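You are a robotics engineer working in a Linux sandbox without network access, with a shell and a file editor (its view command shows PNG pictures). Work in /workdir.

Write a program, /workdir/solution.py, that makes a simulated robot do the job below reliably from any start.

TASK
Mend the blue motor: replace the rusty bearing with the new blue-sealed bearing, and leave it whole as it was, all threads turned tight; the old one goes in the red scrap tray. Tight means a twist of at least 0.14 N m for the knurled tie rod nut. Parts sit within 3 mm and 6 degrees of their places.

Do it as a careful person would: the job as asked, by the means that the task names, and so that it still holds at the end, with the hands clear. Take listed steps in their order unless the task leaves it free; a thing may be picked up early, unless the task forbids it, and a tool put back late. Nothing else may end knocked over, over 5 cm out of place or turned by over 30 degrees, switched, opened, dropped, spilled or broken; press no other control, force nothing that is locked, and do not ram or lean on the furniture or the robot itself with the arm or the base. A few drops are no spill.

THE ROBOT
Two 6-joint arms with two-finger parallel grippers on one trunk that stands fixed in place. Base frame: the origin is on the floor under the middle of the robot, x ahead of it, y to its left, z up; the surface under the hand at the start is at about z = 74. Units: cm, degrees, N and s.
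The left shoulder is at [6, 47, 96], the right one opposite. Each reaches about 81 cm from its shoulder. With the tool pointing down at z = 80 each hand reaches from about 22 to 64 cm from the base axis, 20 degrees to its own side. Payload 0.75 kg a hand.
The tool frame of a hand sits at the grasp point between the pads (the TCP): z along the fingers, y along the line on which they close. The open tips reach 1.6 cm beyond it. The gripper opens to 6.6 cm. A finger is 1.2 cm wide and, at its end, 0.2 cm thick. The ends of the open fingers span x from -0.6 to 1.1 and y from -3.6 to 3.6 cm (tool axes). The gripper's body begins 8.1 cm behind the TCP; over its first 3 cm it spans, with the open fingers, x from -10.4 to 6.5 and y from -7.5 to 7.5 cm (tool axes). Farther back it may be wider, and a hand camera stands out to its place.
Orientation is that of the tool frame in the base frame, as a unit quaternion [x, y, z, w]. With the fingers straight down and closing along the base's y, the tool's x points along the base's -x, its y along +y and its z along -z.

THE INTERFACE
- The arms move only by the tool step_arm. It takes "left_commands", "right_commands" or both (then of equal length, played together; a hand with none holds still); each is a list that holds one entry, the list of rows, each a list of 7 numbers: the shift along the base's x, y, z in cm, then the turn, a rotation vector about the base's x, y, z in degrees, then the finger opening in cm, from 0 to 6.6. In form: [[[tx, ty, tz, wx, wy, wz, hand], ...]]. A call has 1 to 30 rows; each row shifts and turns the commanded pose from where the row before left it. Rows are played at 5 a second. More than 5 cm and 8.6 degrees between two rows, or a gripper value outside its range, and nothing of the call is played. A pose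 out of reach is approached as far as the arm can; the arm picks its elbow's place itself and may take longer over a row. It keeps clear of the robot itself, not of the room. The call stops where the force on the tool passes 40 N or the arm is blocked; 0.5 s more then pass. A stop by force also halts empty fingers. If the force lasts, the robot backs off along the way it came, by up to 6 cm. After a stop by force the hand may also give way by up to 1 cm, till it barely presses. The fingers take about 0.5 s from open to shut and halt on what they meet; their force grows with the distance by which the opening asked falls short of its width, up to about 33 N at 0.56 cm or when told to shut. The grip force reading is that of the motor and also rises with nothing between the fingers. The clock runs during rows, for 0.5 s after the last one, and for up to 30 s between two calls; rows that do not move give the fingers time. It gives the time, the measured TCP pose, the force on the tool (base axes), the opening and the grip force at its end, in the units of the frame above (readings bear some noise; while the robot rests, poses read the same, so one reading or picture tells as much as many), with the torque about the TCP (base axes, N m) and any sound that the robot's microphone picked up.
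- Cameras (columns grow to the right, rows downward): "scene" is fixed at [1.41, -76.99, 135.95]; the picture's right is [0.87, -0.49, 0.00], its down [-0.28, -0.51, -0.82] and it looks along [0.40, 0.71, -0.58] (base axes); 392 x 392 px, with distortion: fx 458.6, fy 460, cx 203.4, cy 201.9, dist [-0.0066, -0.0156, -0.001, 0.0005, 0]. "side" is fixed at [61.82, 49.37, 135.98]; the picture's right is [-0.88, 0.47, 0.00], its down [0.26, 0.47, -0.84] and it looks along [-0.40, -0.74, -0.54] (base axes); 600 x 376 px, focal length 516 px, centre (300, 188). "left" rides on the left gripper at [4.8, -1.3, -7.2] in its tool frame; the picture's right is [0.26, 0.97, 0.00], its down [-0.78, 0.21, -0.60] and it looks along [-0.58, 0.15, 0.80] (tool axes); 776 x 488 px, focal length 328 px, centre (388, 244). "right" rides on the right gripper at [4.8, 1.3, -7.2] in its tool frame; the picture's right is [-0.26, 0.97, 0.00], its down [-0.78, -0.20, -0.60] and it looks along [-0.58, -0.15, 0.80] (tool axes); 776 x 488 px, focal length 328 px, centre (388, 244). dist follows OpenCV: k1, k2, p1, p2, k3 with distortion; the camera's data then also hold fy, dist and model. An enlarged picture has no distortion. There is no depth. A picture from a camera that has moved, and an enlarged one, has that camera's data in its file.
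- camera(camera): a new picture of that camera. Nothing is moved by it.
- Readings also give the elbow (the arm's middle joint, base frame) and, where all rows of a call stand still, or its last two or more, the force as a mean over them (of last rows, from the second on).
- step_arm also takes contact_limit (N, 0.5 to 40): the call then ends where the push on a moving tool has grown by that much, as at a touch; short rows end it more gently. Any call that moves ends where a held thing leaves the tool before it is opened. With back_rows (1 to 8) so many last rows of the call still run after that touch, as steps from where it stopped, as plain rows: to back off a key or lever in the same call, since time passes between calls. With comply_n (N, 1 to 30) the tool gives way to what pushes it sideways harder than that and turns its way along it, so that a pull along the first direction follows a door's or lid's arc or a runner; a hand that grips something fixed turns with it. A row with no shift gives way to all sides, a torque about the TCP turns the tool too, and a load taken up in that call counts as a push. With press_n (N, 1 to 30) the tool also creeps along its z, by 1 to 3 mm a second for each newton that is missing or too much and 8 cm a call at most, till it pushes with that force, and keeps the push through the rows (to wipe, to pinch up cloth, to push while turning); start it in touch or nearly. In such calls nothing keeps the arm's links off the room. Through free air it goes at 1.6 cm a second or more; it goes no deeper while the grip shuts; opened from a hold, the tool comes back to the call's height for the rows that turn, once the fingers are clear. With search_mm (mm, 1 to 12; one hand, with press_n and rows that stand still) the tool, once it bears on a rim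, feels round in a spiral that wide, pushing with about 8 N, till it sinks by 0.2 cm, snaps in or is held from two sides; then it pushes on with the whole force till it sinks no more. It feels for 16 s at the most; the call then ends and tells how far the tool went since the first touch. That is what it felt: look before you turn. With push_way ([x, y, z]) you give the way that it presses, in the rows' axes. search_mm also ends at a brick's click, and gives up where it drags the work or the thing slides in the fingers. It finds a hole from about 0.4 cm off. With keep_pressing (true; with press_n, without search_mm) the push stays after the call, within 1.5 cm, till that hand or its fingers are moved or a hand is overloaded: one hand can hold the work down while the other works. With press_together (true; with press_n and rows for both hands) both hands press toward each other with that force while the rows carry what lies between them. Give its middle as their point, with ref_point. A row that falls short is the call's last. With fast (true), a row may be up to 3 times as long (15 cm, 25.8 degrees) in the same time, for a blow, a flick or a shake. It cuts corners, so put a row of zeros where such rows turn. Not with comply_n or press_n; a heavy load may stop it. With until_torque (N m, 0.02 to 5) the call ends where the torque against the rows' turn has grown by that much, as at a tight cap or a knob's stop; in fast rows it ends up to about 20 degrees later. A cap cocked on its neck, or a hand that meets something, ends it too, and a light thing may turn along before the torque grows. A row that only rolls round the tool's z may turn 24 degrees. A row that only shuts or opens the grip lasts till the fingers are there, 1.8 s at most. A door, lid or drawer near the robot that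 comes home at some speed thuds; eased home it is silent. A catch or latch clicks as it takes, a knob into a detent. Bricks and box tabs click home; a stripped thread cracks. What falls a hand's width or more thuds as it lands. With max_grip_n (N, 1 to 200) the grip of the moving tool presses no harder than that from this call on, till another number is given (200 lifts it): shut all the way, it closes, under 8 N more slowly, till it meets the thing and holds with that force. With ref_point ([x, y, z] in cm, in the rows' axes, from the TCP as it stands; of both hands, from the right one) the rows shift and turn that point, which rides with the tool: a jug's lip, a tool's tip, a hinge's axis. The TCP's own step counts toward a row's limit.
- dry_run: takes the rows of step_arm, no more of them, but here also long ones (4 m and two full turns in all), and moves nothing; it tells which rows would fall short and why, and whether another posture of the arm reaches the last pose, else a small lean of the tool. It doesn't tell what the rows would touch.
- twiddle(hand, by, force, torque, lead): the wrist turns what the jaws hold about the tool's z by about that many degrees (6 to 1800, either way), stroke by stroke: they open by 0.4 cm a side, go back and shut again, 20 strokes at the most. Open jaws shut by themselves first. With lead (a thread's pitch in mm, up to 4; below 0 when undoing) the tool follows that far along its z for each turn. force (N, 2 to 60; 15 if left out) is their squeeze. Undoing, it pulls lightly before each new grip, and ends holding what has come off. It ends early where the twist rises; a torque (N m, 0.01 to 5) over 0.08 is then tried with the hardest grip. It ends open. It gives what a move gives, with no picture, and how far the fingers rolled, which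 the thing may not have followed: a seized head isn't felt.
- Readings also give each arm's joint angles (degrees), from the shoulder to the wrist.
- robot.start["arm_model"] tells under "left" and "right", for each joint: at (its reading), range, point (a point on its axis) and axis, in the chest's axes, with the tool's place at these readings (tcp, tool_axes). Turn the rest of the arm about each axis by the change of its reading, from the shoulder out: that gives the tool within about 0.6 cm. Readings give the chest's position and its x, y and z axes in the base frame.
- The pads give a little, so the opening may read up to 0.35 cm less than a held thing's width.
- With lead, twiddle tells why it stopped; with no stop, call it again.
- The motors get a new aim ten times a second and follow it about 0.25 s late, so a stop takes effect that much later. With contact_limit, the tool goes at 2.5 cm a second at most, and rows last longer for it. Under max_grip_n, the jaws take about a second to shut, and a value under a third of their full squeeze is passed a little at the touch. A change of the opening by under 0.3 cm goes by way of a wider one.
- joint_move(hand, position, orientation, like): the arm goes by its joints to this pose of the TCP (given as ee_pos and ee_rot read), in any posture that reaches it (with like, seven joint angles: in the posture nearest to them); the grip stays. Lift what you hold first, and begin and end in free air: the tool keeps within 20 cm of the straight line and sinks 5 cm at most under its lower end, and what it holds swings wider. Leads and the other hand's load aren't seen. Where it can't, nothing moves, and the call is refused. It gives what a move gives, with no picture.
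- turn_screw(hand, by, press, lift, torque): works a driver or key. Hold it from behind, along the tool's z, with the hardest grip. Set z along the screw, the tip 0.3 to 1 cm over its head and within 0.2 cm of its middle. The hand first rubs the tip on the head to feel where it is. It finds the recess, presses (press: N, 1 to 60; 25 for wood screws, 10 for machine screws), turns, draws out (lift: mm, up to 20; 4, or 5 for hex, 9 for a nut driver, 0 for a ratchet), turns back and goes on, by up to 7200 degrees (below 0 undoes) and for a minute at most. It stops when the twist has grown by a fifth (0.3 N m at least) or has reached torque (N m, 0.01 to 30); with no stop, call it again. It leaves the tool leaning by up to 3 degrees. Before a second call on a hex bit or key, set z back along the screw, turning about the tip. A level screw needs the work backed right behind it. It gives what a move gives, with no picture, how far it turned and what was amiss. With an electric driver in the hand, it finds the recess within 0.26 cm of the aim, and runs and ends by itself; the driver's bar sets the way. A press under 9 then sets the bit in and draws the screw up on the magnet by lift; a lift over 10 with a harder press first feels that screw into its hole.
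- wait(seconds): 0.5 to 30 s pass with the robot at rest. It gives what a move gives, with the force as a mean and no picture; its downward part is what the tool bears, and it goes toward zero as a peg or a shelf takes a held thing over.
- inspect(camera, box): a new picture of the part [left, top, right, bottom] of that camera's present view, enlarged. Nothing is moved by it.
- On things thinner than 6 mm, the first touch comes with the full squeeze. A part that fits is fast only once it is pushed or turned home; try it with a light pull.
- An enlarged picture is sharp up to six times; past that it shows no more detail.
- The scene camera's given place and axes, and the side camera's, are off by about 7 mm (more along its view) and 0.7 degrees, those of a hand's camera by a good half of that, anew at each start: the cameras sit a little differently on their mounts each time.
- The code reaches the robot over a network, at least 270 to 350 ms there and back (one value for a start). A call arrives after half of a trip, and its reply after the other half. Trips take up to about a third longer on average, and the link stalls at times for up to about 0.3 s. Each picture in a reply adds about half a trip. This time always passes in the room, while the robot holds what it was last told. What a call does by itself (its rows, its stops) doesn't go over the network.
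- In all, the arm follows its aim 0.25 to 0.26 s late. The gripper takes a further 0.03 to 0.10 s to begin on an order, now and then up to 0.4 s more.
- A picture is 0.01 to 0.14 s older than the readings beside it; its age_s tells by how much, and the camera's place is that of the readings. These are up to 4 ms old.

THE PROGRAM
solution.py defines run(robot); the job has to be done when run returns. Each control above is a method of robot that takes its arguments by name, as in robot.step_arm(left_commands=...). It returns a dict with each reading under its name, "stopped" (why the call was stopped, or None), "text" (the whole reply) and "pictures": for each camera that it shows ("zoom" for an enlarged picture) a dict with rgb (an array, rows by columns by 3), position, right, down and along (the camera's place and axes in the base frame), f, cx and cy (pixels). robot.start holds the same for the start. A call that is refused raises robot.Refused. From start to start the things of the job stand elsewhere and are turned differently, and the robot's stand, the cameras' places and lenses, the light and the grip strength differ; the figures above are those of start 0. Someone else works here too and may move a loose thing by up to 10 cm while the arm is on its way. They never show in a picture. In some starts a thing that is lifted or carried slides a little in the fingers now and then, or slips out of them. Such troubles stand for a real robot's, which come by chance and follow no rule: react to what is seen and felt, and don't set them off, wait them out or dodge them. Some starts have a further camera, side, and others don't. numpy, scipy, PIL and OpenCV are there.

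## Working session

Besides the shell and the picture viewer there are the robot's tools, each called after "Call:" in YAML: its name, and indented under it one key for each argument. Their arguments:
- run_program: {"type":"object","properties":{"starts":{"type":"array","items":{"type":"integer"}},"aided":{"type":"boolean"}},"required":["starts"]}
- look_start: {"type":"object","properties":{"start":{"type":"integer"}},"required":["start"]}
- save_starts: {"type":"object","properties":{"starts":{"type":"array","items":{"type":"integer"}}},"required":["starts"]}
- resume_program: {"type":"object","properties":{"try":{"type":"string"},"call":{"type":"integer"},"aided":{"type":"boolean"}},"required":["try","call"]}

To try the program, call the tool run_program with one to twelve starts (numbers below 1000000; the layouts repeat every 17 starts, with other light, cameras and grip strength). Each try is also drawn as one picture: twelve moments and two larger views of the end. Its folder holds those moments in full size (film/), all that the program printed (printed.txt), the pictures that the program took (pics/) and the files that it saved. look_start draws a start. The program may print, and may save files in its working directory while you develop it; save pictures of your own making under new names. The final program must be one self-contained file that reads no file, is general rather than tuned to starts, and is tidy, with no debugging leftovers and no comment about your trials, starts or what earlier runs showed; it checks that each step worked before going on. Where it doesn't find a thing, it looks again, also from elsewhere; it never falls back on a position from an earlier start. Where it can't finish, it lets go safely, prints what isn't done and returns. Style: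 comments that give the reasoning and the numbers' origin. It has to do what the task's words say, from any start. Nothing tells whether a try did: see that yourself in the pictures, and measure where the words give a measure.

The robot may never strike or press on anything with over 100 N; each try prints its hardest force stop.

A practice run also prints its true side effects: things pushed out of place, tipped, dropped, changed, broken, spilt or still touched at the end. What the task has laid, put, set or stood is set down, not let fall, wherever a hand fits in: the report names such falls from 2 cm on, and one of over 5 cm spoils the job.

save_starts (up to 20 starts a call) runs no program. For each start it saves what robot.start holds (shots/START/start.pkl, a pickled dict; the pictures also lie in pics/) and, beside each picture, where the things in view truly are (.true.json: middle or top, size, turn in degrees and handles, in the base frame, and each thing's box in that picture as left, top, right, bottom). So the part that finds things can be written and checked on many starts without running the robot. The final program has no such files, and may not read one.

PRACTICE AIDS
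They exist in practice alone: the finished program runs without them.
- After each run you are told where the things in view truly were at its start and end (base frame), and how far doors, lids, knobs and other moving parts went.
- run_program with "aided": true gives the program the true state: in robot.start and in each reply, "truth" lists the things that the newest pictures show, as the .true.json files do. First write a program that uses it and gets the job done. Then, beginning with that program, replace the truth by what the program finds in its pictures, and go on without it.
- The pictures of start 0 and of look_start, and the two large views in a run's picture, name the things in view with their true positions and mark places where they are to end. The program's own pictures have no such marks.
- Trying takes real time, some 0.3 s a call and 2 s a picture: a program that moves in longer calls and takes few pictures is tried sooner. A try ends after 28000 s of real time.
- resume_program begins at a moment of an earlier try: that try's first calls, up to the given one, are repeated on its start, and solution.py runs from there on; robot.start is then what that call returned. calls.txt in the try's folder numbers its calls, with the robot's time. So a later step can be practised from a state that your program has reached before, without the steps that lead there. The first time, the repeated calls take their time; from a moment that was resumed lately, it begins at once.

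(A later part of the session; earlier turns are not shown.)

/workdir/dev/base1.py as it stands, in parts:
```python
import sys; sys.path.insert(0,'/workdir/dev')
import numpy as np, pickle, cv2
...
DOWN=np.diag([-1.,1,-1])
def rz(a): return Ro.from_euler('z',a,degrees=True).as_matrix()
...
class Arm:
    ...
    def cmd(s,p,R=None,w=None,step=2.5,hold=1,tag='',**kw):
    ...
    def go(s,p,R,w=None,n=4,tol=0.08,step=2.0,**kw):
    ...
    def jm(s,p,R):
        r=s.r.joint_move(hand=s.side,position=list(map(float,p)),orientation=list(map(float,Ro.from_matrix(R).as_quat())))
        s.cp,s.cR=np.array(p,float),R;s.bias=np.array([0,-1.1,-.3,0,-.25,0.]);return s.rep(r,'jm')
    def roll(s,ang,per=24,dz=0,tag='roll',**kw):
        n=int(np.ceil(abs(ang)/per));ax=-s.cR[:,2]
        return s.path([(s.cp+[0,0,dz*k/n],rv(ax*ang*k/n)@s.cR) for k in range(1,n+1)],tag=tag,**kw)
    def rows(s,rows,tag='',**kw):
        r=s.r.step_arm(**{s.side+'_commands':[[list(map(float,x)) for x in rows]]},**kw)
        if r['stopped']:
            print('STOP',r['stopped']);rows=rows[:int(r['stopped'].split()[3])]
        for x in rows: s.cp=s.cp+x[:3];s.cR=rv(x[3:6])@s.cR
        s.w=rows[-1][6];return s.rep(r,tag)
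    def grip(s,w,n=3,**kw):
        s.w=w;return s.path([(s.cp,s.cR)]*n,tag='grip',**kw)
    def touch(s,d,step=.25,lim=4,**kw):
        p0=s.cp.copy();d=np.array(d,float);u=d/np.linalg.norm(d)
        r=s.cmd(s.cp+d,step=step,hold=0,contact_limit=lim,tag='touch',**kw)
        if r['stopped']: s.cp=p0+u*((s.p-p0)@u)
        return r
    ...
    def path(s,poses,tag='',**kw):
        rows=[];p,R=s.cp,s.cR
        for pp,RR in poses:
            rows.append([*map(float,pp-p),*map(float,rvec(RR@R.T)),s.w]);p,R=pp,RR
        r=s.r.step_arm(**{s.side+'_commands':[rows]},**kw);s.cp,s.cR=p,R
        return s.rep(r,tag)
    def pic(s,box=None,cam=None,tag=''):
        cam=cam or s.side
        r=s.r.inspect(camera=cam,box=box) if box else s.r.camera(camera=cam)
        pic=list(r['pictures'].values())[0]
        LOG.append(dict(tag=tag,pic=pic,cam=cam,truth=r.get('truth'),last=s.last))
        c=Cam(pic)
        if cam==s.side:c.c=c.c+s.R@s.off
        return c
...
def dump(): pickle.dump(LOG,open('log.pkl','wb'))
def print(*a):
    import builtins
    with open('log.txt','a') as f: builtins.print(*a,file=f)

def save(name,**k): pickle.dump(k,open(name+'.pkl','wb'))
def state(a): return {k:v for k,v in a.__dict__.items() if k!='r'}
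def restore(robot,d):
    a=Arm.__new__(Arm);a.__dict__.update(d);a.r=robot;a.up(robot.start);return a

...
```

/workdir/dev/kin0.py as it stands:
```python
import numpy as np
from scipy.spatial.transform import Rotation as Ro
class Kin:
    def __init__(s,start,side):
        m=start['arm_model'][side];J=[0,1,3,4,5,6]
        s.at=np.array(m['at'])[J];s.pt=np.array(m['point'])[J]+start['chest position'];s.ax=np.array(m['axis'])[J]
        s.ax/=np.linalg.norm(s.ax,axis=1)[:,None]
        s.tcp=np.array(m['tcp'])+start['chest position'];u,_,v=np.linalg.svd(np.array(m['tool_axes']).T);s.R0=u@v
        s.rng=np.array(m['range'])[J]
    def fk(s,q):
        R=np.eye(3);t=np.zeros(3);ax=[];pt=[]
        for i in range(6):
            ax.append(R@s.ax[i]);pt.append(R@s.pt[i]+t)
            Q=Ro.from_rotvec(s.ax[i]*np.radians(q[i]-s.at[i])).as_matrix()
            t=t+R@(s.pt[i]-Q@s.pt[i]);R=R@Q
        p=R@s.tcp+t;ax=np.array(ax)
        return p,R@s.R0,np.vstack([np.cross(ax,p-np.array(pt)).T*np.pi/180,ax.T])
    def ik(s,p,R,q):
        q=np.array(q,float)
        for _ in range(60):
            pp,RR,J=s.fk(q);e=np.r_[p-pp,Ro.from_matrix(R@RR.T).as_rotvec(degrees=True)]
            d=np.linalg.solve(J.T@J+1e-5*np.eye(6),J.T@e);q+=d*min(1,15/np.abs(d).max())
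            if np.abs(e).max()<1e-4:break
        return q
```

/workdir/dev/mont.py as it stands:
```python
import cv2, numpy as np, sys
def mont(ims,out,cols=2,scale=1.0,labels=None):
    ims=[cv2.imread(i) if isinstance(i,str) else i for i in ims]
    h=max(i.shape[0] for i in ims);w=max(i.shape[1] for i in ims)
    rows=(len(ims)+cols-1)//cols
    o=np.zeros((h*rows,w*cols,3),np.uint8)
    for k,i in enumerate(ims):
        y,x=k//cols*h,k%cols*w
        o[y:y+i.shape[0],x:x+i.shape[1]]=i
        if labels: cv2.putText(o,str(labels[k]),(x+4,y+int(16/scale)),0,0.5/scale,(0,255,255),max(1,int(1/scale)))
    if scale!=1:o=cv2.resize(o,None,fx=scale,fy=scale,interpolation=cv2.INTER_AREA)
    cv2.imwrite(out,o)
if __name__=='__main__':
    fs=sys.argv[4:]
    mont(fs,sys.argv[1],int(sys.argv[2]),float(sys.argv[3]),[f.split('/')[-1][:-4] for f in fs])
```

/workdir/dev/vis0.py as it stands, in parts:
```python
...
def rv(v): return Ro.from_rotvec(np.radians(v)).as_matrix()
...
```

View /workdir/start0/pics/000_scene.png

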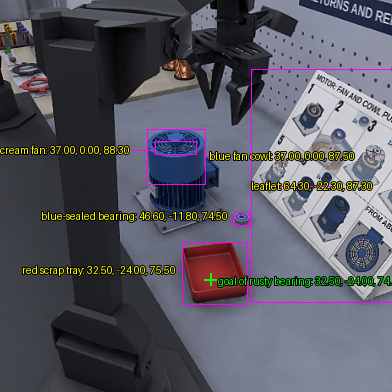

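View /workdir/start0/pics/000_left.png

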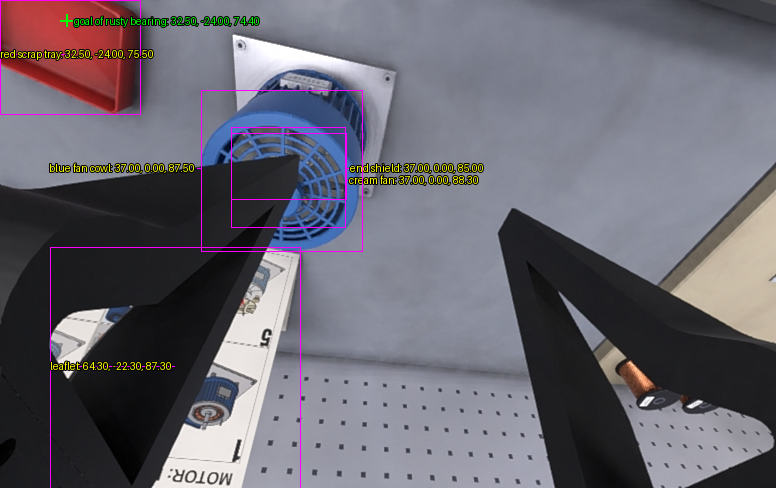

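```bash
cd /workdir && cat runs/012_start2/log.txt | cut -c1-260 | tail -80; cat runs/012_start2/calls.txt | tail -40; ls runs/012_start2 runs/012_start2/pics
```

```text
roll t226.7 p [37.09 19.44 91.09] c-m [ 0.42 -0.24  1.14] dq [ -0.13  -1.33  -0.3   -0.03  -0.6  -68.32] F [-2.1, 1.6, -3.2] -0.01 w 3.16 0.1  
  -> err [-0.23  0.07  0.  ] [-5.67  1.67 68.07] 1 bias [ 0.   -1.04 -0.09  0.09 -0.8  -0.31]
roll t229.8 p [36.86 19.5  91.99] c-m [0.37 0.04 1.06] dq [ -0.19  -1.34  -0.15  -0.49  -0.24 -68.52] F [6.2, -6.1, -0.7] 0.04 w 3.16 0.0  
jm t231.2 p [36.78 19.71 93.35] c-m [ 0.37 -0.21  0.65] dq [-0.1  -0.2  -1.03 -0.08  0.37  0.49] F [-4.8, 3.9, -2.0] 0.0 w 3.16 0.1  
roll t233.7 p [36.9  19.75 93.32] c-m [ 0.25 -0.25  0.68] dq [ 0.02 -0.49 -0.67  0.01  0.04 -0.45] F [-3.6, 2.5, -1.2] 0.01 w 3.16 0.1  
  -> err [ 0.04 -0.04  0.09] [-0.05  0.13 -0.24] 1 bias [ 0.   -1.14 -0.09  0.   -0.47  0.  ]
  -> err [-0.03 -0.02 -0.04] [-0.18 -0.33 -0.27] 1 bias [-0.07 -0.99 -0.4   0.1  -0.    0.  ]
turn t241.3 p [37.12 19.49 87.2 ] c-m [ 0.04 -0.04  0.19] dq [-0.04 -0.29  0.05  0.09 -0.12  0.65] F [-0.5, -0.2, 5.3] -0.05 w 2.02 33.0  
   T [([37.0, 19.5, 86.0], -163.0, 0), ([37.0, 10.5, 85.6], -90.0, 0)]
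pull t243.0 p [37.05 19.52 87.31] c-m [ 0.11 -0.07  1.48] dq [-0.06 -1.55 -0.79  0.11  1.62  0.02] F [6.7, -5.0, -18.0] -0.04 w 2.02 32.9  
   T [([37.0, 19.5, 86.0], -162.0, 0), ([37.0, 10.5, 85.6], -90.0, 0)]
 t244.3 p [37.12 19.56 87.28] c-m [ 0.04 -0.11  0.11] dq [ 0.03 -0.15 -0.01  0.09 -0.22  0.22] F [1.6, -2.4, 11.7] -0.03 w 2.02 33.1  
back t248.1 p [37.02 19.62 87.11] c-m [ 0.14 -0.17  0.35] dq [ 0.05 -0.26 -0.35 -0.03  0.12 -0.5 ] F [1.0, 0.0, 2.1] 0.06 w 3.22 0.1  
turn t252.2 p [37.1  19.59 87.15] c-m [ 0.06 -0.14  0.31] dq [ 0.11 -0.39 -0.05 -0.07 -0.13  0.78] F [-2.0, 1.9, 5.5] -0.01 w 2.07 33.5  
   T [([37.0, 19.5, 86.1], 123.0, 0), ([37.0, 10.5, 85.6], -90.0, 0)]
pull t253.8 p [37.01 19.72 87.34] c-m [ 0.15 -0.27  1.52] dq [ 0.14 -1.7  -0.63  0.01  0.94  0.29] F [5.2, -3.4, -15.8] -0.07 w 2.07 33.1  
   T [([37.0, 19.5, 86.1], 125.0, 0), ([37.0, 10.5, 85.6], -90.0, 0)]
 t255.1 p [37.05 19.73 87.32] c-m [ 0.11 -0.28  0.14] dq [ 0.17 -0.22  0.06  0.   -0.77  0.34] F [3.4, -0.3, 8.7] -0.03 w 2.07 33.1  
back t258.9 p [37.01 19.68 87.01] c-m [ 0.15 -0.23  0.52] dq [ 0.1  -0.52 -0.31 -0.02  0.02 -0.12] F [0.7, -1.3, 1.4] -0.05 w 3.2 0.1  
turn t263.0 p [37.09 19.67 87.06] c-m [ 0.07 -0.22  0.47] dq [ 0.14 -0.58 -0.1   0.04 -0.13  0.43] F [0.4, 0.4, 4.2] 0.01 w 2.04 33.5  
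   T [([37.0, 19.5, 86.1], 48.0, 1), ([37.0, 10.5, 85.6], -90.0, 0)]
pull t264.7 p [36.99 19.71 87.42] c-m [ 0.17 -0.26  1.51] dq [ 0.11 -1.67 -0.65  0.01  0.93  0.19] F [5.5, -5.1, -6.9] -0.06 w 2.04 32.4  
   T [([36.9, 19.5, 86.5], 49.0, 1), ([37.0, 10.5, 85.6], -90.0, 0)]
 t265.9 p [37.06 19.67 87.19] c-m [ 0.1  -0.22  0.34] dq [ 0.15 -0.29 -0.28 -0.06 -0.01  0.34] F [1.4, -1.4, 1.9] -0.06 w 2.04 33.1  
back t269.7 p [37.02 19.72 87.14] c-m [ 0.14 -0.27  0.46] dq [ 0.15 -0.43 -0.31 -0.02 -0.06 -0.41] F [0.9, -1.1, 0.3] 0.04 w 3.25 0.0  
turn t273.9 p [37.04 19.6  87.18] c-m [ 0.12 -0.15  0.42] dq [ 0.01 -0.49 -0.13  0.06 -0.09 -0.12] F [-0.4, 1.1, 1.0] 0.02 w 2.09 33.1  
   T [([37.0, 19.5, 86.2], -23.0, 1), ([37.0, 10.5, 85.6], -90.0, 0)]
pull t275.6 p [37.02 19.67 87.63] c-m [ 0.14 -0.22  1.37] dq [-0.   -1.7  -0.31  0.24  0.46 -0.27] F [5.1, -2.9, -7.4] 0.0 w 2.09 32.8  
   T [([37.0, 19.6, 86.6], -22.0, 1), ([37.0, 10.5, 85.6], -90.0, 0)]
 t276.9 p [37.11 19.59 87.29] c-m [ 0.05 -0.14  0.31] dq [ 0.01 -0.49  0.11  0.18 -0.35 -0.17] F [-0.5, 0.3, 3.6] -0.01 w 2.09 33.2  
back t281.1 p [36.99 19.64 87.12] c-m [ 0.17 -0.19  0.55] dq [ 0.04 -0.56 -0.31 -0.01  0.06 -0.06] F [-1.9, 1.5, -0.3] -0.03 w 3.19 0.0  
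STOP stopped in row 15 (left hand): the held thing left the tool; the commanded pose is now the measured one
turn t285.1 p [35.68 18.26 87.08] c-m [1.48 1.19 0.59] dq [-2.29 -0.44 -0.58 -0.77  0.43 49.21] F [2.9, -2.9, 0.7] -0.01 w 0.0 26.1 stopped in row 15 (left hand): the held thing left the tool; the commanded pose is now the measured one 
   T [([37.0, 19.5, 86.1], -38.0, 0), ([37.0, 10.5, 85.6], -90.0, 0)]
126 202.8 s step_arm
127 204.4 s step_arm
128 207.7 s step_arm
129 209.3 s step_arm
130 211.0 s step_arm
131 212.7 s step_arm
132 214.3 s step_arm
133 215.6 s step_arm
134 216.8 s step_arm
135 218.5 s step_arm
136 221.8 s step_arm
137 222.1 s camera
138 224.2 s step_arm
139 225.4 s step_arm
140 223.8 s camera
141 225.0 s step_arm
142 226.7 s step_arm
143 228.1 s step_arm
144 229.8 s step_arm
145 231.2 s joint_move
146 233.7 s step_arm
147 235.6 s step_arm
148 237.1 s step_arm
149 241.3 s step_arm
150 243.0 s step_arm
151 244.3 s step_arm
152 248.1 s step_arm
153 252.2 s step_arm
154 253.8 s step_arm
155 255.1 s step_arm
156 258.9 s step_arm
157 263.0 s step_arm
158 264.7 s step_arm
159 265.9 s step_arm
160 269.7 s step_arm
161 273.9 s step_arm
162 275.6 s step_arm
163 276.9 s step_arm
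164 281.1 s step_arm
165 285.1 s step_arm
runs/012_start2:
calls.txt
film
film.png
log.pkl
log.txt
pics
printed.txt
solution.py

runs/012_start2/pics:
174_left.json
174_left.png
```

```bash
cd /workdir && cat >> dev/base1.py <<'EOF'

def fromlog(robot,a,path,t):
    L=pickle.load(open(path,'rb'))
    e=min([e for e in L if 'r' in e],key=lambda e:abs(e['r']['clock']-t))
    a.cp,a.cR=e['cp'].copy(),e['cR'].copy()
def unscrew2(a,nut,first=6):
    for st in range(12):
        ax=-a.cR[:,2]
        a.rows([[0,0,0,0,0,0,0]]*3+[[0,0,0,*(ax*24),0]]*12,tag='turn');nut()
        if a.last['stopped'] or a.last[a.side+'_gripper_width']<1.5: raise RuntimeError
        z=a.p[2]
        if st>=first:
            a.cmd(a.cp+[0,0,2.2],step=.6,tag='pull');nut()
            if a.p[2]>z+.7:return
            a.cmd(a.cp-[0,0,2.2])
        a.rows([[0,0,.07,0,0,0,3.2],[0,0,0,0,0,0,3.2]]+[[0,0,0,*(-ax*24),3.2]]*12,tag='back')
    raise RuntimeError
EOF
cat > solution.py <<'EOF'
import sys; sys.path.insert(0,'/workdir/dev')
from base1 import *
def run(robot):
  try:
    S=pickle.load(open('/workdir/runs/010_start2/s3.pkl','rb'))
    robot.start=robot.step_arm(left_commands=[[[0,0,0,0,0,0,0]]])
    a=restore(robot,S['a']);b=restore(robot,S['b']);a.w=0
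    fromlog(robot,a,'/workdir/runs/012_start2/log.pkl',264.7)
    R=S['R'];dz=-.15
    def nut():
        print('   T',[(t['centre'],t['yaw'],t['tilt']) for t in a.last['truth'] if 'nut' in t['name']])
    def put(spot):
        a.cmd(a.cp+[0,0,5],step=1);nut();a.roll(-108);a.pic([238,50,538,240]);nut()
        a.go([*spot,92],R,n=1);a.go([*spot,78.5],R,n=1);a.touch([0,0,-4]);nut();a.grip(3.5);nut()
        a.go([*spot,82],R,n=1);a.pic();a.go([*spot,94],R,n=1);nut()
    nut();put((44,47))
    y,z0=10.5,86.8
    a.jm([37.15,y,94],R);a.roll(-180)
    a.go([37.15,y,z0+1.5],a.cR,n=1);a.go([37.15,y,z0],a.cR,n=3)
    unscrew2(a,nut);put((38,47))
    a.jm([36,15,97],R)
    a.go([36,15,95],R,w=6.6,n=2);a.pic()
    a.go([37.15,15,91],R,n=2);a.pic([238,30,538,220])
    save('s4',a=state(a),b=state(b),R=R)
  finally:
    dump()
EOF
```

```text
(no output)
```

Call:
resume_program:
  try: "012_start2"
  call: 158
  aided: true

```text
start 2: the program ran to its end; ended at 383 s after 48 calls; force stops 0; side effects: none; picture: runs/013_start2/film.png
truly, at the start (base frame, cm): blue-sealed bearing middle [38.3, 0.1, 74.5], turned 3.0 degrees; end shield middle [37.0, 15.0, 85.0], turned -90.0 degrees; knurled tie rod nut middle [37.0, 19.5, 85.6], turned -90.0 degrees; knurled tie rod nut middle [37.0, 10.5, 85.6], turned -90.0 degrees; cream fan middle [37.0, 15.0, 88.3], turned -90.0 degrees; blue fan cowl middle [37.0, 15.0, 87.5], turned -90.0 degrees; scrap top [33.8, -16.3, 74.4], turned -65.0 degrees; red scrap tray middle [33.8, -16.3, 75.5], turned -65.0 degrees
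truly, at the end (base frame, cm): blue-sealed bearing middle [38.3, 0.1, 74.5], turned 3.0 degrees; end shield middle [37.0, 15.0, 85.0], turned -90.0 degrees; knurled tie rod nut middle [43.9, 47.4, 75.0], turned -58.0 degrees; knurled tie rod nut middle [37.0, 10.5, 86.1], turned 89.0 degrees; cream fan middle [31.7, 33.3, 75.3], turned -89.0 degrees; blue fan cowl middle [44.8, 33.0, 77.9], turned -90.0 degrees; rusty bearing middle [37.0, 15.0, 84.9], turned -90.0 degrees; scrap top [33.8, -16.3, 74.4], turned -65.0 degrees; red scrap tray middle [33.8, -16.3, 75.5], turned -65.0 degrees; leaflet middle [70.9, -8.0, 87.3], turned -90.0 degrees
```

```bash
cd /workdir && cat runs/013_start2/log.txt | cut -c1-230; ls runs/013_start2/pics; python3 dev/mont.py /tmp/m.png 2 0.9 runs/013_start2/pics/*.png
```

```text
   T [([36.9, 19.5, 86.4], 49.0, 1), ([37.0, 10.5, 85.6], -90.0, 0)]
 t268.5 p [36.68 20.   92.44] c-m [ 0.48 -0.55  1.49] dq [-0.   -1.15 -1.36  0.24  0.15 -0.09] F [-0.7, -0.2, -5.4] -0.04 w 2.02 32.8  
   T [([36.5, 19.9, 91.4], 48.0, 0), ([37.0, 10.5, 85.6], -90.0, 0)]
roll t270.4 p [36.81 19.86 92.67] c-m [ 0.35 -0.41  1.26] dq [-0.01 -0.98 -1.13  0.22  0.32 -0.58] F [0.4, -1.0, -2.6] -0.02 w 2.02 32.7  
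   T [([36.5, 19.8, 91.7], -59.0, 1), ([37.0, 10.5, 85.6], -90.0, 0)]
  -> err [-0.41 -0.04  0.41] [-0.17 -0.56 -0.26] 1 bias [ 0.01 -0.02 -0.82 -0.05 -0.21 -0.04]
  -> err [ 0.06  0.2  -0.64] [ 0.07  0.24 -0.13] 1 bias [ 0.01 -0.9  -0.62  0.05  0.29  0.19]
touch t280.8 p [44.01 47.23 76.2 ] c-m [ 0.15 -0.13 -2.03] dq [ 0.17  3.26 -0.34 -0.21 -3.08  0.54] F [2.0, -1.2, 0.2] -0.04 w 2.02 33.5 stopped in row 9 (left hand): the force on the tool changed by as much as was asked; the comm
   T [([43.9, 47.4, 75.1], -58.0, 0), ([37.0, 10.5, 85.6], -90.0, 0)]
grip t282.5 p [43.97 47.23 76.19] c-m [ 0.19 -0.13  0.01] dq [ 0.17  0.1  -0.23  0.06 -0.15  0.2 ] F [3.31, 0.1, -1.44] 0.0 w 3.55 0.1  
   T [([43.9, 47.4, 75.0], -58.0, 0), ([37.0, 10.5, 85.6], -90.0, 0)]
  -> err [ 0.26 -0.03  0.64] [-0.17  0.12  0.21] 1 bias [ 0.05 -0.58  0.17 -0.19 -0.91  0.26]
  -> err [0.1  0.09 0.07] [ 0.17 -0.22  0.21] 1 bias [ 0.05 -0.58  0.27 -0.19 -0.85  0.07]
   T [([43.9, 47.4, 75.0], -58.0, 0), ([37.0, 10.5, 85.6], -90.0, 0)]
jm t289.5 p [36.85 10.74 93.27] c-m [ 0.3  -0.24  0.73] dq [-0.1  -0.35 -0.87  0.02  0.11  0.22] F [-4.8, 6.8, -2.1] -0.05 w 3.55 0.0  
roll t292.0 p [36.95 10.7  93.27] c-m [ 0.2  -0.2   0.73] dq [-0.02 -0.37 -0.83 -0.04  0.34 -0.02] F [0.9, -2.0, 1.8] 0.0 w 3.55 0.0  
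  -> err [ 0.04  0.06 -0.1 ] [-0.17 -0.1  -0.02] 1 bias [ 0.   -1.02 -0.59  0.    0.13  0.08]
  -> err [ 0.11 -0.04  0.19] [ 0.   -0.15  0.3 ] 3 bias [ 0.   -1.1  -0.41  0.01 -0.09  0.04]
turn t302.4 p [37.15 10.33 87.09] c-m [ 0.46 -0.44  1.73] dq [-0.06 -1.62 -0.72 -0.07 -0.05  0.71] F [0.6, -0.9, 0.3] -0.05 w 2.03 33.5  
   T [([43.9, 47.4, 75.0], -58.0, 0), ([37.0, 10.5, 85.7], -163.0, 0)]
back t306.2 p [37.23 10.33 87.22] c-m [ 0.38 -0.44  1.67] dq [-0.02 -1.55 -0.73  0.    0.07 -0.64] F [2.2, -3.1, -3.1] 0.01 w 3.24 0.0  
turn t310.3 p [37.18 10.28 87.31] c-m [ 0.43 -0.39  1.58] dq [-0.06 -1.38 -0.84 -0.1   0.19  0.72] F [1.2, -1.8, -3.3] -0.02 w 2.02 33.1  
   T [([43.9, 47.4, 75.0], -58.0, 0), ([37.0, 10.5, 85.8], 115.0, 0)]
back t313.9 p [37.32 10.23 87.58] c-m [ 0.29 -0.34  1.38] dq [-0.05 -1.42 -0.35  0.11 -0.2  -0.59] F [-0.2, 0.3, -1.2] 0.03 w 3.24 0.0  
turn t318.0 p [37.19 10.09 87.61] c-m [ 0.42 -0.2   1.35] dq [-0.23 -1.27 -0.55 -0.    0.11  0.36] F [2.3, -3.5, 0.2] 0.02 w 1.99 33.4  
   T [([43.9, 47.4, 75.0], -58.0, 0), ([37.0, 10.5, 85.8], 35.0, 0)]
back t321.9 p [37.28 10.14 87.7 ] c-m [ 0.33 -0.25  1.33] dq [-0.17 -1.26 -0.54  0.15  0.14 -0.62] F [1.3, -2.0, -1.5] 0.04 w 3.17 0.0  
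turn t325.9 p [37.17 10.21 87.74] c-m [ 0.44 -0.32  1.29] dq [-0.16 -1.03 -0.85 -0.    0.17  0.59] F [0.4, -0.2, -0.9] -0.02 w 2.04 33.2  
   T [([43.9, 47.4, 75.0], -58.0, 0), ([37.0, 10.5, 85.9], -44.0, 0)]
back t329.8 p [37.32 10.22 87.9 ] c-m [ 0.29 -0.33  1.2 ] dq [-0.06 -1.19 -0.39  0.12 -0.23 -0.37] F [-3.0, 2.3, -1.8] 0.03 w 3.22 0.1  
turn t333.9 p [37.2  10.16 87.95] c-m [ 0.41 -0.27  1.15] dq [-0.13 -0.93 -0.72 -0.1   0.1   0.82] F [-4.5, 6.0, 0.1] -0.07 w 2.0 33.1  
   T [([43.9, 47.4, 75.0], -58.0, 0), ([37.0, 10.5, 86.0], -124.0, 0)]
back t337.8 p [37.35 10.24 88.07] c-m [ 0.26 -0.35  1.1 ] dq [ 0.04 -1.01 -0.49 -0.03 -0.13 -0.32] F [-2.9, 3.9, -1.4] 0.03 w 3.2 0.1  
turn t341.9 p [37.17 10.22 88.09] c-m [ 0.44 -0.33  1.08] dq [-0.14 -0.92 -0.6  -0.04 -0.29  0.65] F [-1.7, 1.7, 1.3] 0.0 w 2.04 33.2  
   T [([43.9, 47.4, 75.0], -58.0, 0), ([37.0, 10.5, 86.0], 164.0, 0)]
back t345.6 p [37.42 10.13 88.12] c-m [ 0.19 -0.24  1.12] dq [ 0.04 -0.99 -0.56 -0.07  0.34 -0.33] F [4.3, -6.0, 0.4] 0.02 w 3.22 0.0  
turn t349.7 p [37.26  9.81 88.13] c-m [0.35 0.08 1.11] dq [-0.38 -0.96 -0.61  0.02  0.81  0.52] F [0.6, -1.7, 0.4] 0.0 w 1.83 32.8  
   T [([43.9, 47.4, 75.0], -58.0, 0), ([37.0, 10.5, 86.1], 90.0, 0)]
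pull t351.5 p [37.27 10.16 89.  ] c-m [ 0.34 -0.27  2.44] dq [-0.07 -2.06 -1.39 -0.07  1.41  0.23] F [2.9, -4.1, 1.7] 0.02 w 0.01 24.0 stopped in row 5 (left hand): the held thing left the tool; the commanded pose is now the measu
   T [([43.9, 47.4, 75.0], -58.0, 0), ([37.0, 10.5, 86.1], 89.0, 0)]
 t353.5 p [37.11 10.23 92.65] c-m [ 0.5  -0.34  3.79] dq [-0.21 -2.81 -2.75  0.04  2.05 -0.26] F [1.0, 1.2, -2.8] 0.01 w 0.01 24.2  
   T [([43.9, 47.4, 75.0], -58.0, 0), ([37.0, 10.5, 86.1], 89.0, 0)]
roll t355.5 p [37.23  9.97 93.2 ] c-m [ 0.38 -0.08  3.24] dq [-0.68 -1.87 -3.26  1.02  3.36 -1.  ] F [6.2, -8.3, -0.7] 0.01 w 0.01 23.8  
   T [([43.9, 47.4, 75.0], -58.0, 0), ([37.0, 10.5, 86.1], 89.0, 0)]
  -> err [-0.28 -0.05 -1.32] [ 0.28 -1.82 -0.27] 1 bias [-0.25 -0.9  -3.02  0.43  3.77 -0.35]
  -> err [ 0.34  0.11 -0.82] [ 0.29  0.24 -0.01] 1 bias [-0.22 -2.44 -2.37  0.92  4.45 -0.75]
touch t366.6 p [38.2  47.11 75.66] c-m [ 0.55  0.08 -0.27] dq [-0.32  1.1  -1.36  0.56  0.39 -0.28] F [-0.6, -0.2, 3.1] -0.05 w 0.01 24.3 stopped in row 10 (left hand): the force on the tool changed by as much as was asked; the co
   T [([43.9, 47.4, 75.0], -58.0, 0), ([37.0, 10.5, 86.1], 89.0, 0)]
grip t368.3 p [38.17 47.23 75.71] c-m [ 0.58 -0.04 -0.05] dq [-0.17  0.71 -1.34  0.81  0.65 -0.02] F [-0.11, 0.79, 0.71] -0.12 w 3.5 0.0  
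   T [([43.9, 47.4, 75.0], -58.0, 0), ([37.0, 10.5, 86.1], 89.0, 0)]
  -> err [ 0.28 -0.07  2.3 ] [ 0.06 -0.1  -0.25] 1 bias [-0.34  0.01 -1.04  0.78  0.75 -0.44]
  -> err [-0.14 -0.01  0.58] [-0.4  -0.56 -0.15] 1 bias [-0.16  0.86 -1.04  0.42  0.37  0.02]
   T [([43.9, 47.4, 75.0], -58.0, 0), ([37.0, 10.5, 86.1], 89.0, 0)]
jm t375.5 p [35.77 15.3  96.3 ] c-m [ 0.23 -0.3   0.7 ] dq [ 0.11 -0.24 -1.02 -0.16  0.25  0.59] F [-4.7, 5.8, -2.3] -0.01 w 3.5 0.1  
  -> err [ 0.05 -0.04 -0.05] [-0.06 -0.34  0.21] 2 bias [-0.04 -1.16 -0.16  0.11 -0.17  0.18]
  -> err [0.16 0.13 0.07] [-0.05  0.01 -0.13] 2 bias [-0.12 -1.02 -0.53  0.    0.   -0.06]
200_zoom.json
200_zoom.png
207_left.json
207_left.png
235_zoom.json
235_zoom.png
242_left.json
242_left.png
247_left.json
247_left.png
250_zoom.json
250_zoom.png
```

View /tmp/m.png

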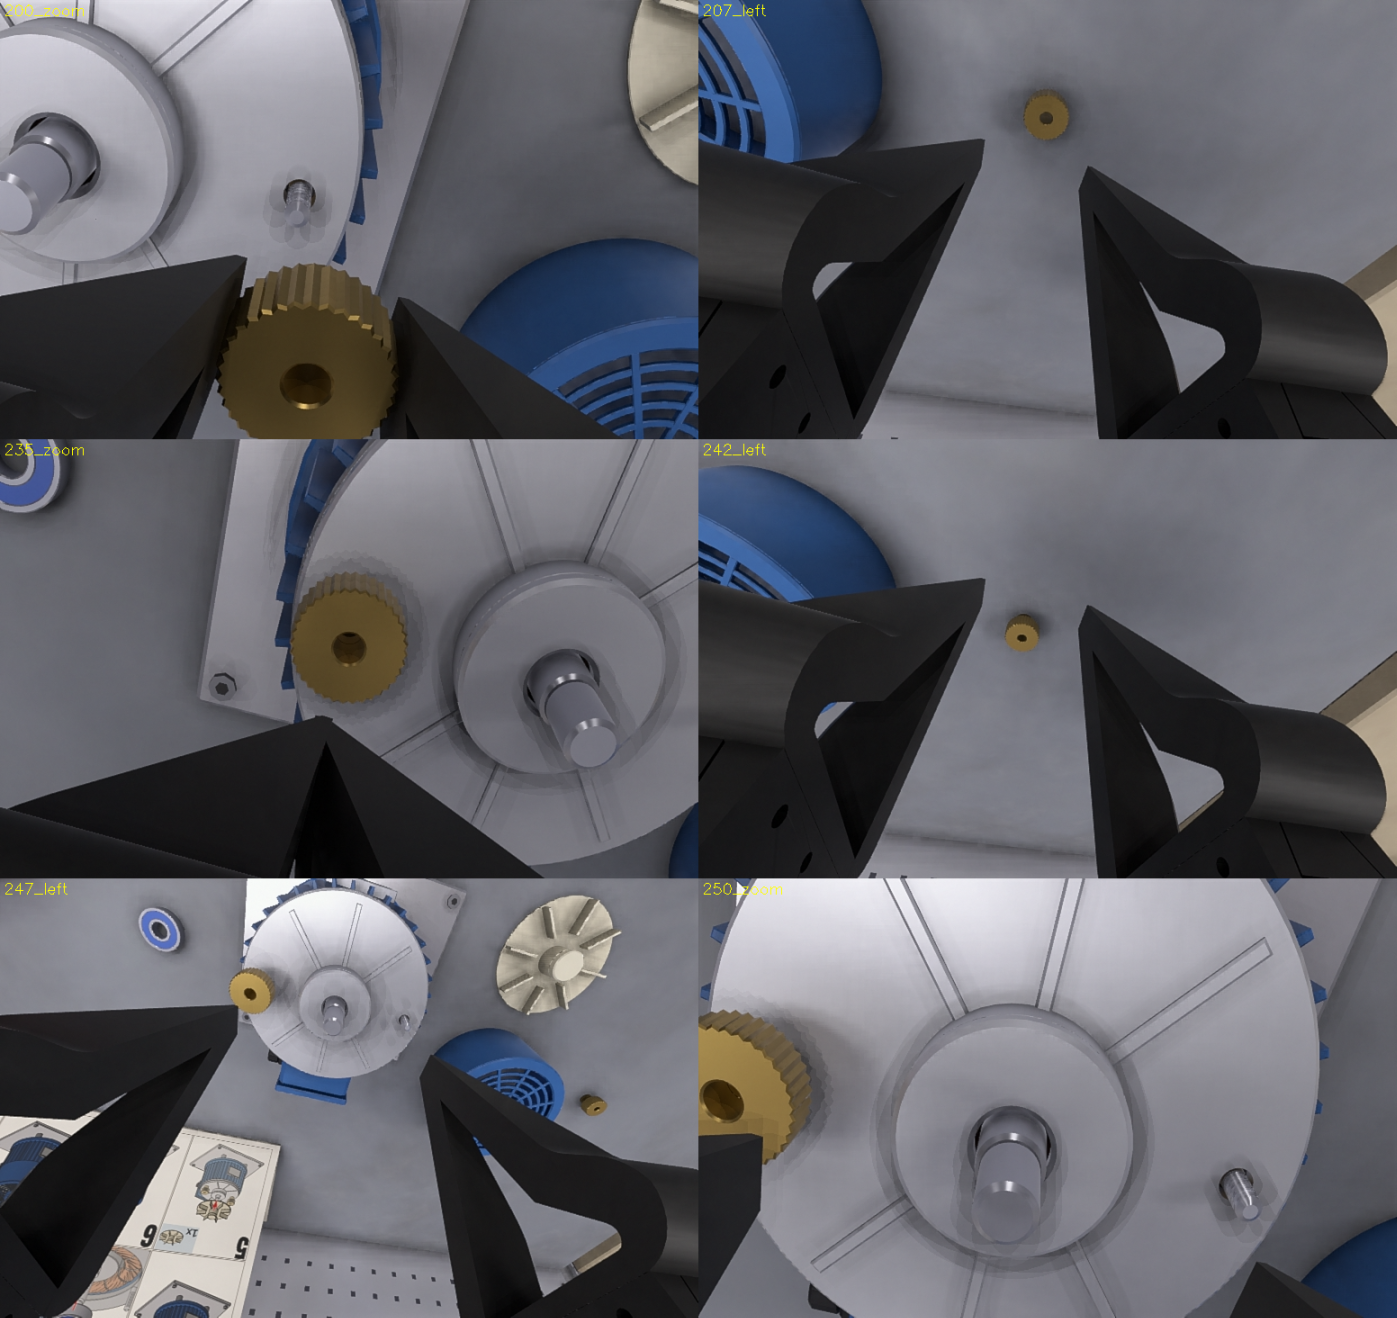

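```bash
cd /workdir && tail -3 runs/013_start2/calls.txt; cat >> dev/base1.py <<'EOF'

B0=np.array([0,-1.05,-.33,0,-.2,0.])
def go2(a,p,R,n=3,w=None,**k):
    a.go(p,R,n=n,w=w,**k)
    pp,RR,_=a.K.fk(a.q+B0);a.cmd(pp,RR,hold=0,tag='relax')
EOF
cat > solution.py <<'EOF'
import sys; sys.path.insert(0,'/workdir/dev')
from base1 import *
def run(robot):
  try:
    S=pickle.load(open('/workdir/runs/013_start2/s4.pkl','rb'))
    robot.start=robot.step_arm(left_commands=[[[0,0,0,0,0,0,6.6]]])
    a=restore(robot,S['a']);b=restore(robot,S['b'])
    R=S['R'];dz=-.15
    def T(n):
        print('   T',[(t['centre'],t['yaw'],t['tilt']) for t in a.last['truth'] if n in t['name']])
    a.go([37.15,10.5,91],R,w=3.3,n=1);go2(a,[37.15,10.5,87.1],R)
    a.grip(0);a.cmd(a.cp+[0,0,6],step=1);T('nut');a.pic([238,50,538,240])
    spot=(38,47)
    a.go([*spot,92],R,n=1);a.go([*spot,78.5],R,n=1);a.touch([0,0,-4]);a.grip(3.5);T('nut')
    a.go([*spot,94],R,n=1)
    a.jm([37.15,15,94],R)
    go2(a,[37.15,15,91],R,w=5.2,n=2);a.pic()
    go2(a,[37.15,15,86.7],R);a.pic();a.grip(0);T('shield');a.pic()
    for k in range(4):
        a.cmd(a.cp+[0,0,1.],step=.3,tag='lift');T('shield');T('rusty')
    a.cmd(a.cp+[0,0,4.],step=1,tag='lift');T('shield');T('rusty');a.pic();a.pic([170,170,270,270],cam='scene')
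    spot=(25,46)
    a.go([*spot,94],R,n=1);a.go([*spot,79.5],R,n=1);a.touch([0,0,-4]);T('shield');a.grip(5.2);T('shield')
    a.go([*spot,82],R,n=1);a.pic();a.go([*spot,94],R,n=1)
    a.jm([37.15,15,97],R)
    go2(a,[37.15,15,95],R,w=6.6,n=2);a.pic()
    go2(a,[37.15,15,91],R,n=2);a.pic();a.pic([288,60,488,186])
    print(a.last['truth'])
    save('s5',a=state(a),b=state(b),R=R)
  finally:
    dump()
EOF
```

```text
204 380.9 s step_arm
205 382.3 s step_arm
206 382.7 s inspect
```

Call:
resume_program:
  try: "013_start2"
  call: 206
  aided: true

```text
start 2: the program ran to its end; ended at 449 s after 49 calls; force stops 7, the hardest at 70 N; side effects: none; picture: runs/014_start2/film.png
truly, at the start (base frame, cm): blue-sealed bearing middle [38.3, 0.1, 74.5], turned 3.0 degrees; end shield middle [37.0, 15.0, 85.0], turned -90.0 degrees; knurled tie rod nut middle [37.0, 19.5, 85.6], turned -90.0 degrees; knurled tie rod nut middle [37.0, 10.5, 85.6], turned -90.0 degrees; cream fan middle [37.0, 15.0, 88.3], turned -90.0 degrees; blue fan cowl middle [37.0, 15.0, 87.5], turned -90.0 degrees; scrap top [33.8, -16.3, 74.4], turned -65.0 degrees; red scrap tray middle [33.8, -16.3, 75.5], turned -65.0 degrees
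truly, at the end (base frame, cm): blue-sealed bearing middle [38.3, 0.1, 74.5], turned 3.0 degrees; end shield middle [37.1, 15.0, 85.0], turned -90.0 degrees; knurled tie rod nut middle [43.8, 47.4, 75.0], turned -58.0 degrees; knurled tie rod nut middle [37.0, 10.5, 85.9], turned 179.0 degrees; cream fan middle [31.7, 33.3, 75.3], turned -89.0 degrees; blue fan cowl middle [44.8, 33.0, 77.9], turned -90.0 degrees; rusty bearing middle [37.0, 15.0, 84.9], turned -88.0 degrees; scrap top [33.8, -16.3, 74.4], turned -65.0 degrees; red scrap tray middle [33.8, -16.3, 75.5], turned -65.0 degrees; leaflet middle [70.9, -8.0, 87.3], turned -90.0 degrees
```

```bash
cd /workdir && cat runs/014_start2/log.txt | cut -c1-290 | head -60; ls runs/014_start2/pics
```

```text
  -> err [0.19 0.15 0.05] [ 0.06 -0.33 -0.02] 1 bias [ 0.01 -0.92 -0.63  0.    0.14  0.01]
  -> err [ 0.04 -0.08  0.16] [-0.17  0.01  0.1 ] 3 bias [ 0.02 -1.11 -0.5   0.02  0.09  0.12]
relax t381.9 p [37.27 10.33 87.26] c-m [ 0.17 -0.22  1.05] dq [-0.01 -1.06 -0.3   0.04  0.11 -0.03] F [3.5, -5.2, 0.8] -0.01 w 3.31 0.1  ['stops so far: 2, the hardest at 48 N']
grip t383.6 p [37.31 10.48 87.24] c-m [ 0.13 -0.37  1.07] dq [ 0.12 -1.08 -0.33  0.1  -0.1  -0.03] F [1.69, -1.65, 1.92] 0.02 w 2.07 33.5  ['stops so far: 2, the hardest at 48 N']
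 t385.7 p [37.13 10.35 91.13] c-m [ 0.31 -0.24  3.18] dq [-0.06 -2.18 -2.63 -0.09  2.83 -0.16] F [1.4, -2.4, 3.0] 0.01 w 0.01 25.6 stopped in row 7 (left hand): the held thing left the tool; the commanded pose is now the measured one ['stops so far: 2, the hardest at 48 N']
   T [([43.8, 47.4, 75.0], -58.0, 0), ([37.0, 10.5, 85.9], 179.0, 0)]
  -> err [-0.3   0.19 -2.53] [0.75 0.35 0.11] 1 bias [-0.09 -2.95 -2.78  0.02  3.89 -0.67]
  -> err [ 0.82  0.32 -0.92] [ 0.99 -0.22 -0.58] 1 bias [-0.09 -4.94 -1.57  1.57  4.8  -1.53]
touch t396.8 p [38.81 47.33 75.69] c-m [ 0.29 -0.15  0.8 ] dq [-0.17 -1.38 -0.09  1.52  0.68 -1.31] F [-2.3, -0.1, 3.9] -0.02 w 0.01 25.9 stopped in row 10 (left hand): the force on the tool changed by as much as was asked; the commanded pose now lies on the row's line, as far along as t [
grip t398.5 p [38.8  47.42 75.73] c-m [ 0.3  -0.24 -0.04] dq [-0.08  0.12 -0.12  1.52 -0.79 -0.93] F [-2.02, 1.29, 1.65] -0.08 w 3.49 0.0  ['stops so far: 2, the hardest at 48 N']
   T [([43.8, 47.4, 75.0], -58.0, 0), ([37.0, 10.5, 85.9], 179.0, 0)]
  -> err [-0.9  -0.51  3.44] [-0.62 -0.99 -1.19] 1 bias [-0.55 -1.2  -0.07  0.98  0.39 -0.7 ]
jm t404.2 p [36.81 15.23 93.32] c-m [ 0.34 -0.23  0.68] dq [-0.05 -0.39 -0.75 -0.16 -0.03  0.22] F [-6.3, 6.3, -1.5] 0.0 w 3.49 0.1  ['stops so far: 2, the hardest at 48 N']
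  -> err [ 0.07 -0.14  0.05] [-0.05  0.01 -0.02] 2 bias [ 0.   -1.08 -0.26  0.08 -0.14  0.04]
relax t408.4 p [37.25 14.82 91.06] c-m [ 0.19 -0.2   0.98] dq [ 0.03 -1.08 -0.26 -0.08 -0.16  0.06] F [0.1, 0.4, -0.4] -0.02 w 5.21 0.1  ['stops so far: 2, the hardest at 48 N']
  -> err [0.05 0.   0.1 ] [-0.28  0.13 -0.13] 2 bias [ 0.   -0.76 -0.32  0.08 -0.06  0.18]
relax t413.4 p [37.2  15.   86.81] c-m [ 0.29 -0.31  0.97] dq [-0.04 -1.09 -0.24  0.09 -0.33  0.04] F [-1.6, 2.3, 1.6] -0.06 w 5.15 0.1  ['stops so far: 2, the hardest at 48 N']
grip t415.7 p [37.2  15.   86.81] c-m [ 0.29 -0.31  0.97] dq [-0.07 -1.04 -0.32  0.18 -0.22 -0.04] F [-0.1, 0.64, 0.12] 0.02 w 4.15 33.2  ['stops so far: 2, the hardest at 48 N']
   T [([37.1, 15.0, 85.0], -90.0, 0)]
lift t418.1 p [37.12 15.07 86.99] c-m [ 0.37 -0.38  1.79] dq [-0.08 -1.81 -0.8   0.18  0.53 -0.09] F [2.7, -3.1, -6.8] 0.03 w 4.15 33.3  ['stops so far: 2, the hardest at 48 N']
   T [([37.0, 15.1, 85.2], -90.0, 0)]
   T [([37.0, 15.0, 84.9], -89.0, 0)]
lift t419.9 p [37.08 15.01 87.41] c-m [ 0.41 -0.32  2.37] dq [-0.2  -2.58 -0.74  0.26  0.67 -0.02] F [4.8, -5.0, -16.8] -0.02 w 4.15 33.0  ['stops so far: 2, the hardest at 48 N']
   T [([37.0, 15.0, 85.5], -90.0, 3)]
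   T [([37.0, 15.0, 84.9], -89.0, 0)]
lift t422.2 p [37.24 15.   88.97] c-m [ 0.25 -0.31  1.81] dq [ 0.   -1.85 -0.74  0.09  0.6  -0.07] F [1.6, -0.8, -4.7] -0.01 w 0.98 33.0 stopped in row 5 (left hand): the held thing left the tool; the commanded pose is now the measured one ['stops so far: 2, the hardest at 48 N']
   T [([37.0, 15.1, 85.0], -89.0, 0)]
   T [([37.0, 15.0, 84.9], -88.0, 0)]
lift t424.1 p [37.22 15.   88.98] c-m [ 0.27 -0.31  2.8 ] dq [-0.01 -2.79 -1.26  0.1   1.57 -0.24] F [2.2, -2.7, -20.5] 0.02 w 0.98 33.1  ['stops so far: 2, the hardest at 48 N']
   T [([37.0, 15.1, 85.0], -89.0, 0)]
   T [([37.0, 15.0, 84.9], -88.0, 0)]
lift t425.5 p [37.19 14.98 89.1 ] c-m [ 0.3  -0.29  6.68] dq [ 0.25 -5.55 -4.63 -0.57  6.6  -0.4 ] F [2.5, -2.1, -13.3] -0.06 w 0.98 32.9 stopped in row 3 (left hand): the force on the tool passed its limit at 56 N (the readings are from after the stop); the commanded pose is now the mea [
   T [([37.0, 15.1, 85.0], -89.0, 0)]
   T [([37.0, 15.0, 84.9], -88.0, 0)]
 go t428.0 p [37.09 15.06 89.09] c-m [-12.06  31.     5.29] dq [-41.41 -52.03  47.81  -0.56   3.48 -41.22] F [-0.1, 0.7, -5.3] -0.02 w 0.99 33.1 stopped in row 3 (left hand): the force on the tool passed its limit at 46 N (the readings are from after the stop); the commanded pose is now th
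  -> err [ 12.09 -30.94  -4.91] [-2.35 -1.12  0.05] 1 bias [  0.   -41.23  37.77  -0.3    2.93   0.18]
 go t429.8 p [36.95 15.08 89.05] c-m [-31.31  32.83 -13.04] dq [137.66   3.51  88.99  -1.84 -81.38 136.59] F [-2.0, 2.0, -4.7] -0.01 w 1.07 33.2 stopped in row 5 (left hand): the force on the tool passed its limit at 48 N (the readings are from after the stop); the commanded pose is now th
  -> err [ 11.95 -30.92   9.55] [-7.03 -6.66  3.56] 1 bias [  0.   -56.9   81.54  -1.39 -18.92   0.18]
touch t431.3 p [36.96 15.07 89.05] c-m [-31.32  32.84 -17.04] dq [ 137.69   56.38   83.21 -179.04   21.99  312.65] F [0.1, -0.4, -0.1] 0.05 w 1.08 33.0 stopped in row 3 (left hand): the force on the tool changed by as much as was asked; the commanded pose now lies on the row's line, as far
   T [([37.0, 15.1, 85.0], -89.0, 0)]
grip t433.0 p [36.95 15.09 89.05] c-m [-31.31  32.82   0.  ] dq [137.61 -98.6   66.22   6.13  43.51 132.2 ] F [-0.11, 0.26, -0.85] 0.01 w 5.13 0.2  ['stops so far: 5, the hardest at 56 N']
   T [([37.0, 15.1, 85.0], -89.0, 0)]
 go t435.1 p [34.44 15.2  86.6 ] c-m [-49.36  34.12 -22.46] dq [ 135.8    28.62   36.33 -181.87  -26.61  312.67] F [-1.4, 2.2, 2.9] 0.01 w 5.13 0.1 stopped in row 6 (left hand): the force on the tool passed its limit at 70 N (the readings are from after the stop); the commanded pose is now
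  -> err [  9.44 -30.8    4.6 ] [-11.07  -8.83   3.81] 1 bias [  0.   -75.88 116.23  -1.39 -24.9    0.18]
 go t437.1 p [34.92 14.8  86.62] c-m [-50.12  34.9  -38.72] dq [136.2   66.95  16.    -0.9  -83.7  131.4 ] F [-0.2, 0.3, 3.5] 0.05 w 5.1 0.1 stopped in row 3 (left hand): the force on the tool passed its limit at 44 N (the readings are from after the stop); the commanded pose is now the me
  -> err [  9.92 -31.2   -7.38] [-11.42  -8.49   3.82] 1 bias [-34.94 -75.88 116.23  -1.13  -4.72 -38.76]
jm t438.9 p [36.85 15.1  96.29] c-m [ 0.3  -0.1   0.71] dq [-0.2  -0.32 -0.91  0.02  0.36 -0.11] F [-5.6, 6.1, -1.3] 0.0 w 5.14 0.0  ['stops so far: 7, the hardest at 70 N']
  -> err [0.05 0.01 0.05] [-0.05  0.01 -0.02] 2 bias [-0.03 -0.83 -0.63  0.   -0.15  0.  ]
relax t442.9 p [37.2  15.01 95.06] c-m [ 0.16 -0.17  0.98] dq [ 0.   -1.05 -0.32 -0.   -0.22  0.  ] F [3.4, -2.7, 0.4] 0.01 w 6.54 0.0  ['stops so far: 7, the hardest at 70 N']
  -> err [-0.04 -0.01 -0.01] [-0.17  0.24  0.1 ] 2 bias [-0.03 -1.11 -0.35  0.02 -0.07  0.11]
relax t447.8 p [37.1 15.  91. ] c-m [ 0.23 -0.25  0.97] dq [-0.   -1.02 -0.36 -0.   -0.2  -0.  ] F [0.2, 0.7, -1.6] 0.04 w 6.54 0.0  ['stops so far: 7, the hardest at 70 N']
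[{'name': 'blue-sealed bearing', 'centre': [38.3, 0.1, 74.5], 'size': [3.1, 3.1, 1.0], 'yaw': 3.0, 'tilt': 0, 'foot_top_z': [74.0, 75.0]}, {'name': 'end shield', 'centre': [37.1, 15.0, 85.0], 'size': [11.0, 11.0, 2.0], 'yaw': -90.0, 'tilt': 0, 'foot_top_z': [84.0, 86.0]}, {'name': 'knurled
252_zoom.json
252_zoom.png
261_zoom.json
261_zoom.png
272_left.json
272_left.png
277_left.json
277_left.png
279_left.json
279_left.png
285_left.json
285_left.png
286_zoom.json
286_zoom.png
293_left.json
293_left.png
299_left.json
299_left.png
303_left.json
303_left.png
304_zoom.json
304_zoom.png
```

```bash
cd /workdir
cat > solution.py <<'EOF'
import sys; sys.path.insert(0,'/workdir/dev')
from base1 import *
def run(robot):
  D=[]
  try:
    rs=np.random.default_rng(int(abs(robot.start['left_ee_pos'][0]*1000+robot.start['right_ee_pos'][1]*77)))
    A={s:Arm(robot,s) for s in('left','right')}
    A['right'].jm([28,-32,104],DOWN)
    for side,sg in(('left',1),('right',-1)):
        a=A[side]
        a.jm([28,30*sg,100],DOWN)
        for k in range(14):
            az=rs.uniform(-65,-25) if k%3 else rs.uniform(-20,-5)
            r=rs.uniform(42,58) if k%3 else rs.uniform(25,42)
            z=rs.uniform(96,99) if k%3 else (rs.uniform(82,95) if sg>0 else rs.uniform(92,98))
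            lean=max(0,(r-52)*2.5)
            p=np.array([6+r*np.cos(np.radians(az)),sg*(47+r*np.sin(np.radians(az))),z])
            if p[0]>46: continue
            R=rz(az*sg)@rv([0,-lean,0])@DOWN
            if lean==0:R=rz(rs.uniform(-60,60))@R
            a.cmd([a.cp[0],a.cp[1],max(a.cp[2],98)]);a.cmd([p[0],p[1],max(p[2],98)],R,step=3);a.cmd(p)
            if a.last['stopped']: raise RuntimeError
            qc=a.K.ik(a.cp,a.cR,a.q)
            for j in range(4):
                if j%2==0: sgn=rs.choice([-1,1],6)
                else: sgn=-sgn
                q0=a.q.copy()
                amp=np.array([.8,1.4,1.2,1,1,1.5])*sgn
                qa=a.K.ik(a.cp,a.cR,a.q);qb=qc+amp
                fr=[.25,.5,.7,.85,.95,1,1,1,1]
                a.path([a.K.fk(qa+(qb-qa)*f)[:2] for f in fr],tag=' go')
                D.append(dict(side=side,q0=q0,q=a.q.copy(),qc=qb,r=a.last,J=a.K.fk(a.q)[2],sgn=sgn))
        a.cmd([a.cp[0],a.cp[1],100]);a.jm([28,32*sg,104],DOWN)
  finally:
    pickle.dump((D,{k:v for k,v in robot.start.items() if k!='pictures'}),open('fr.pkl','wb'))
EOF
```

```text
(no output)
```

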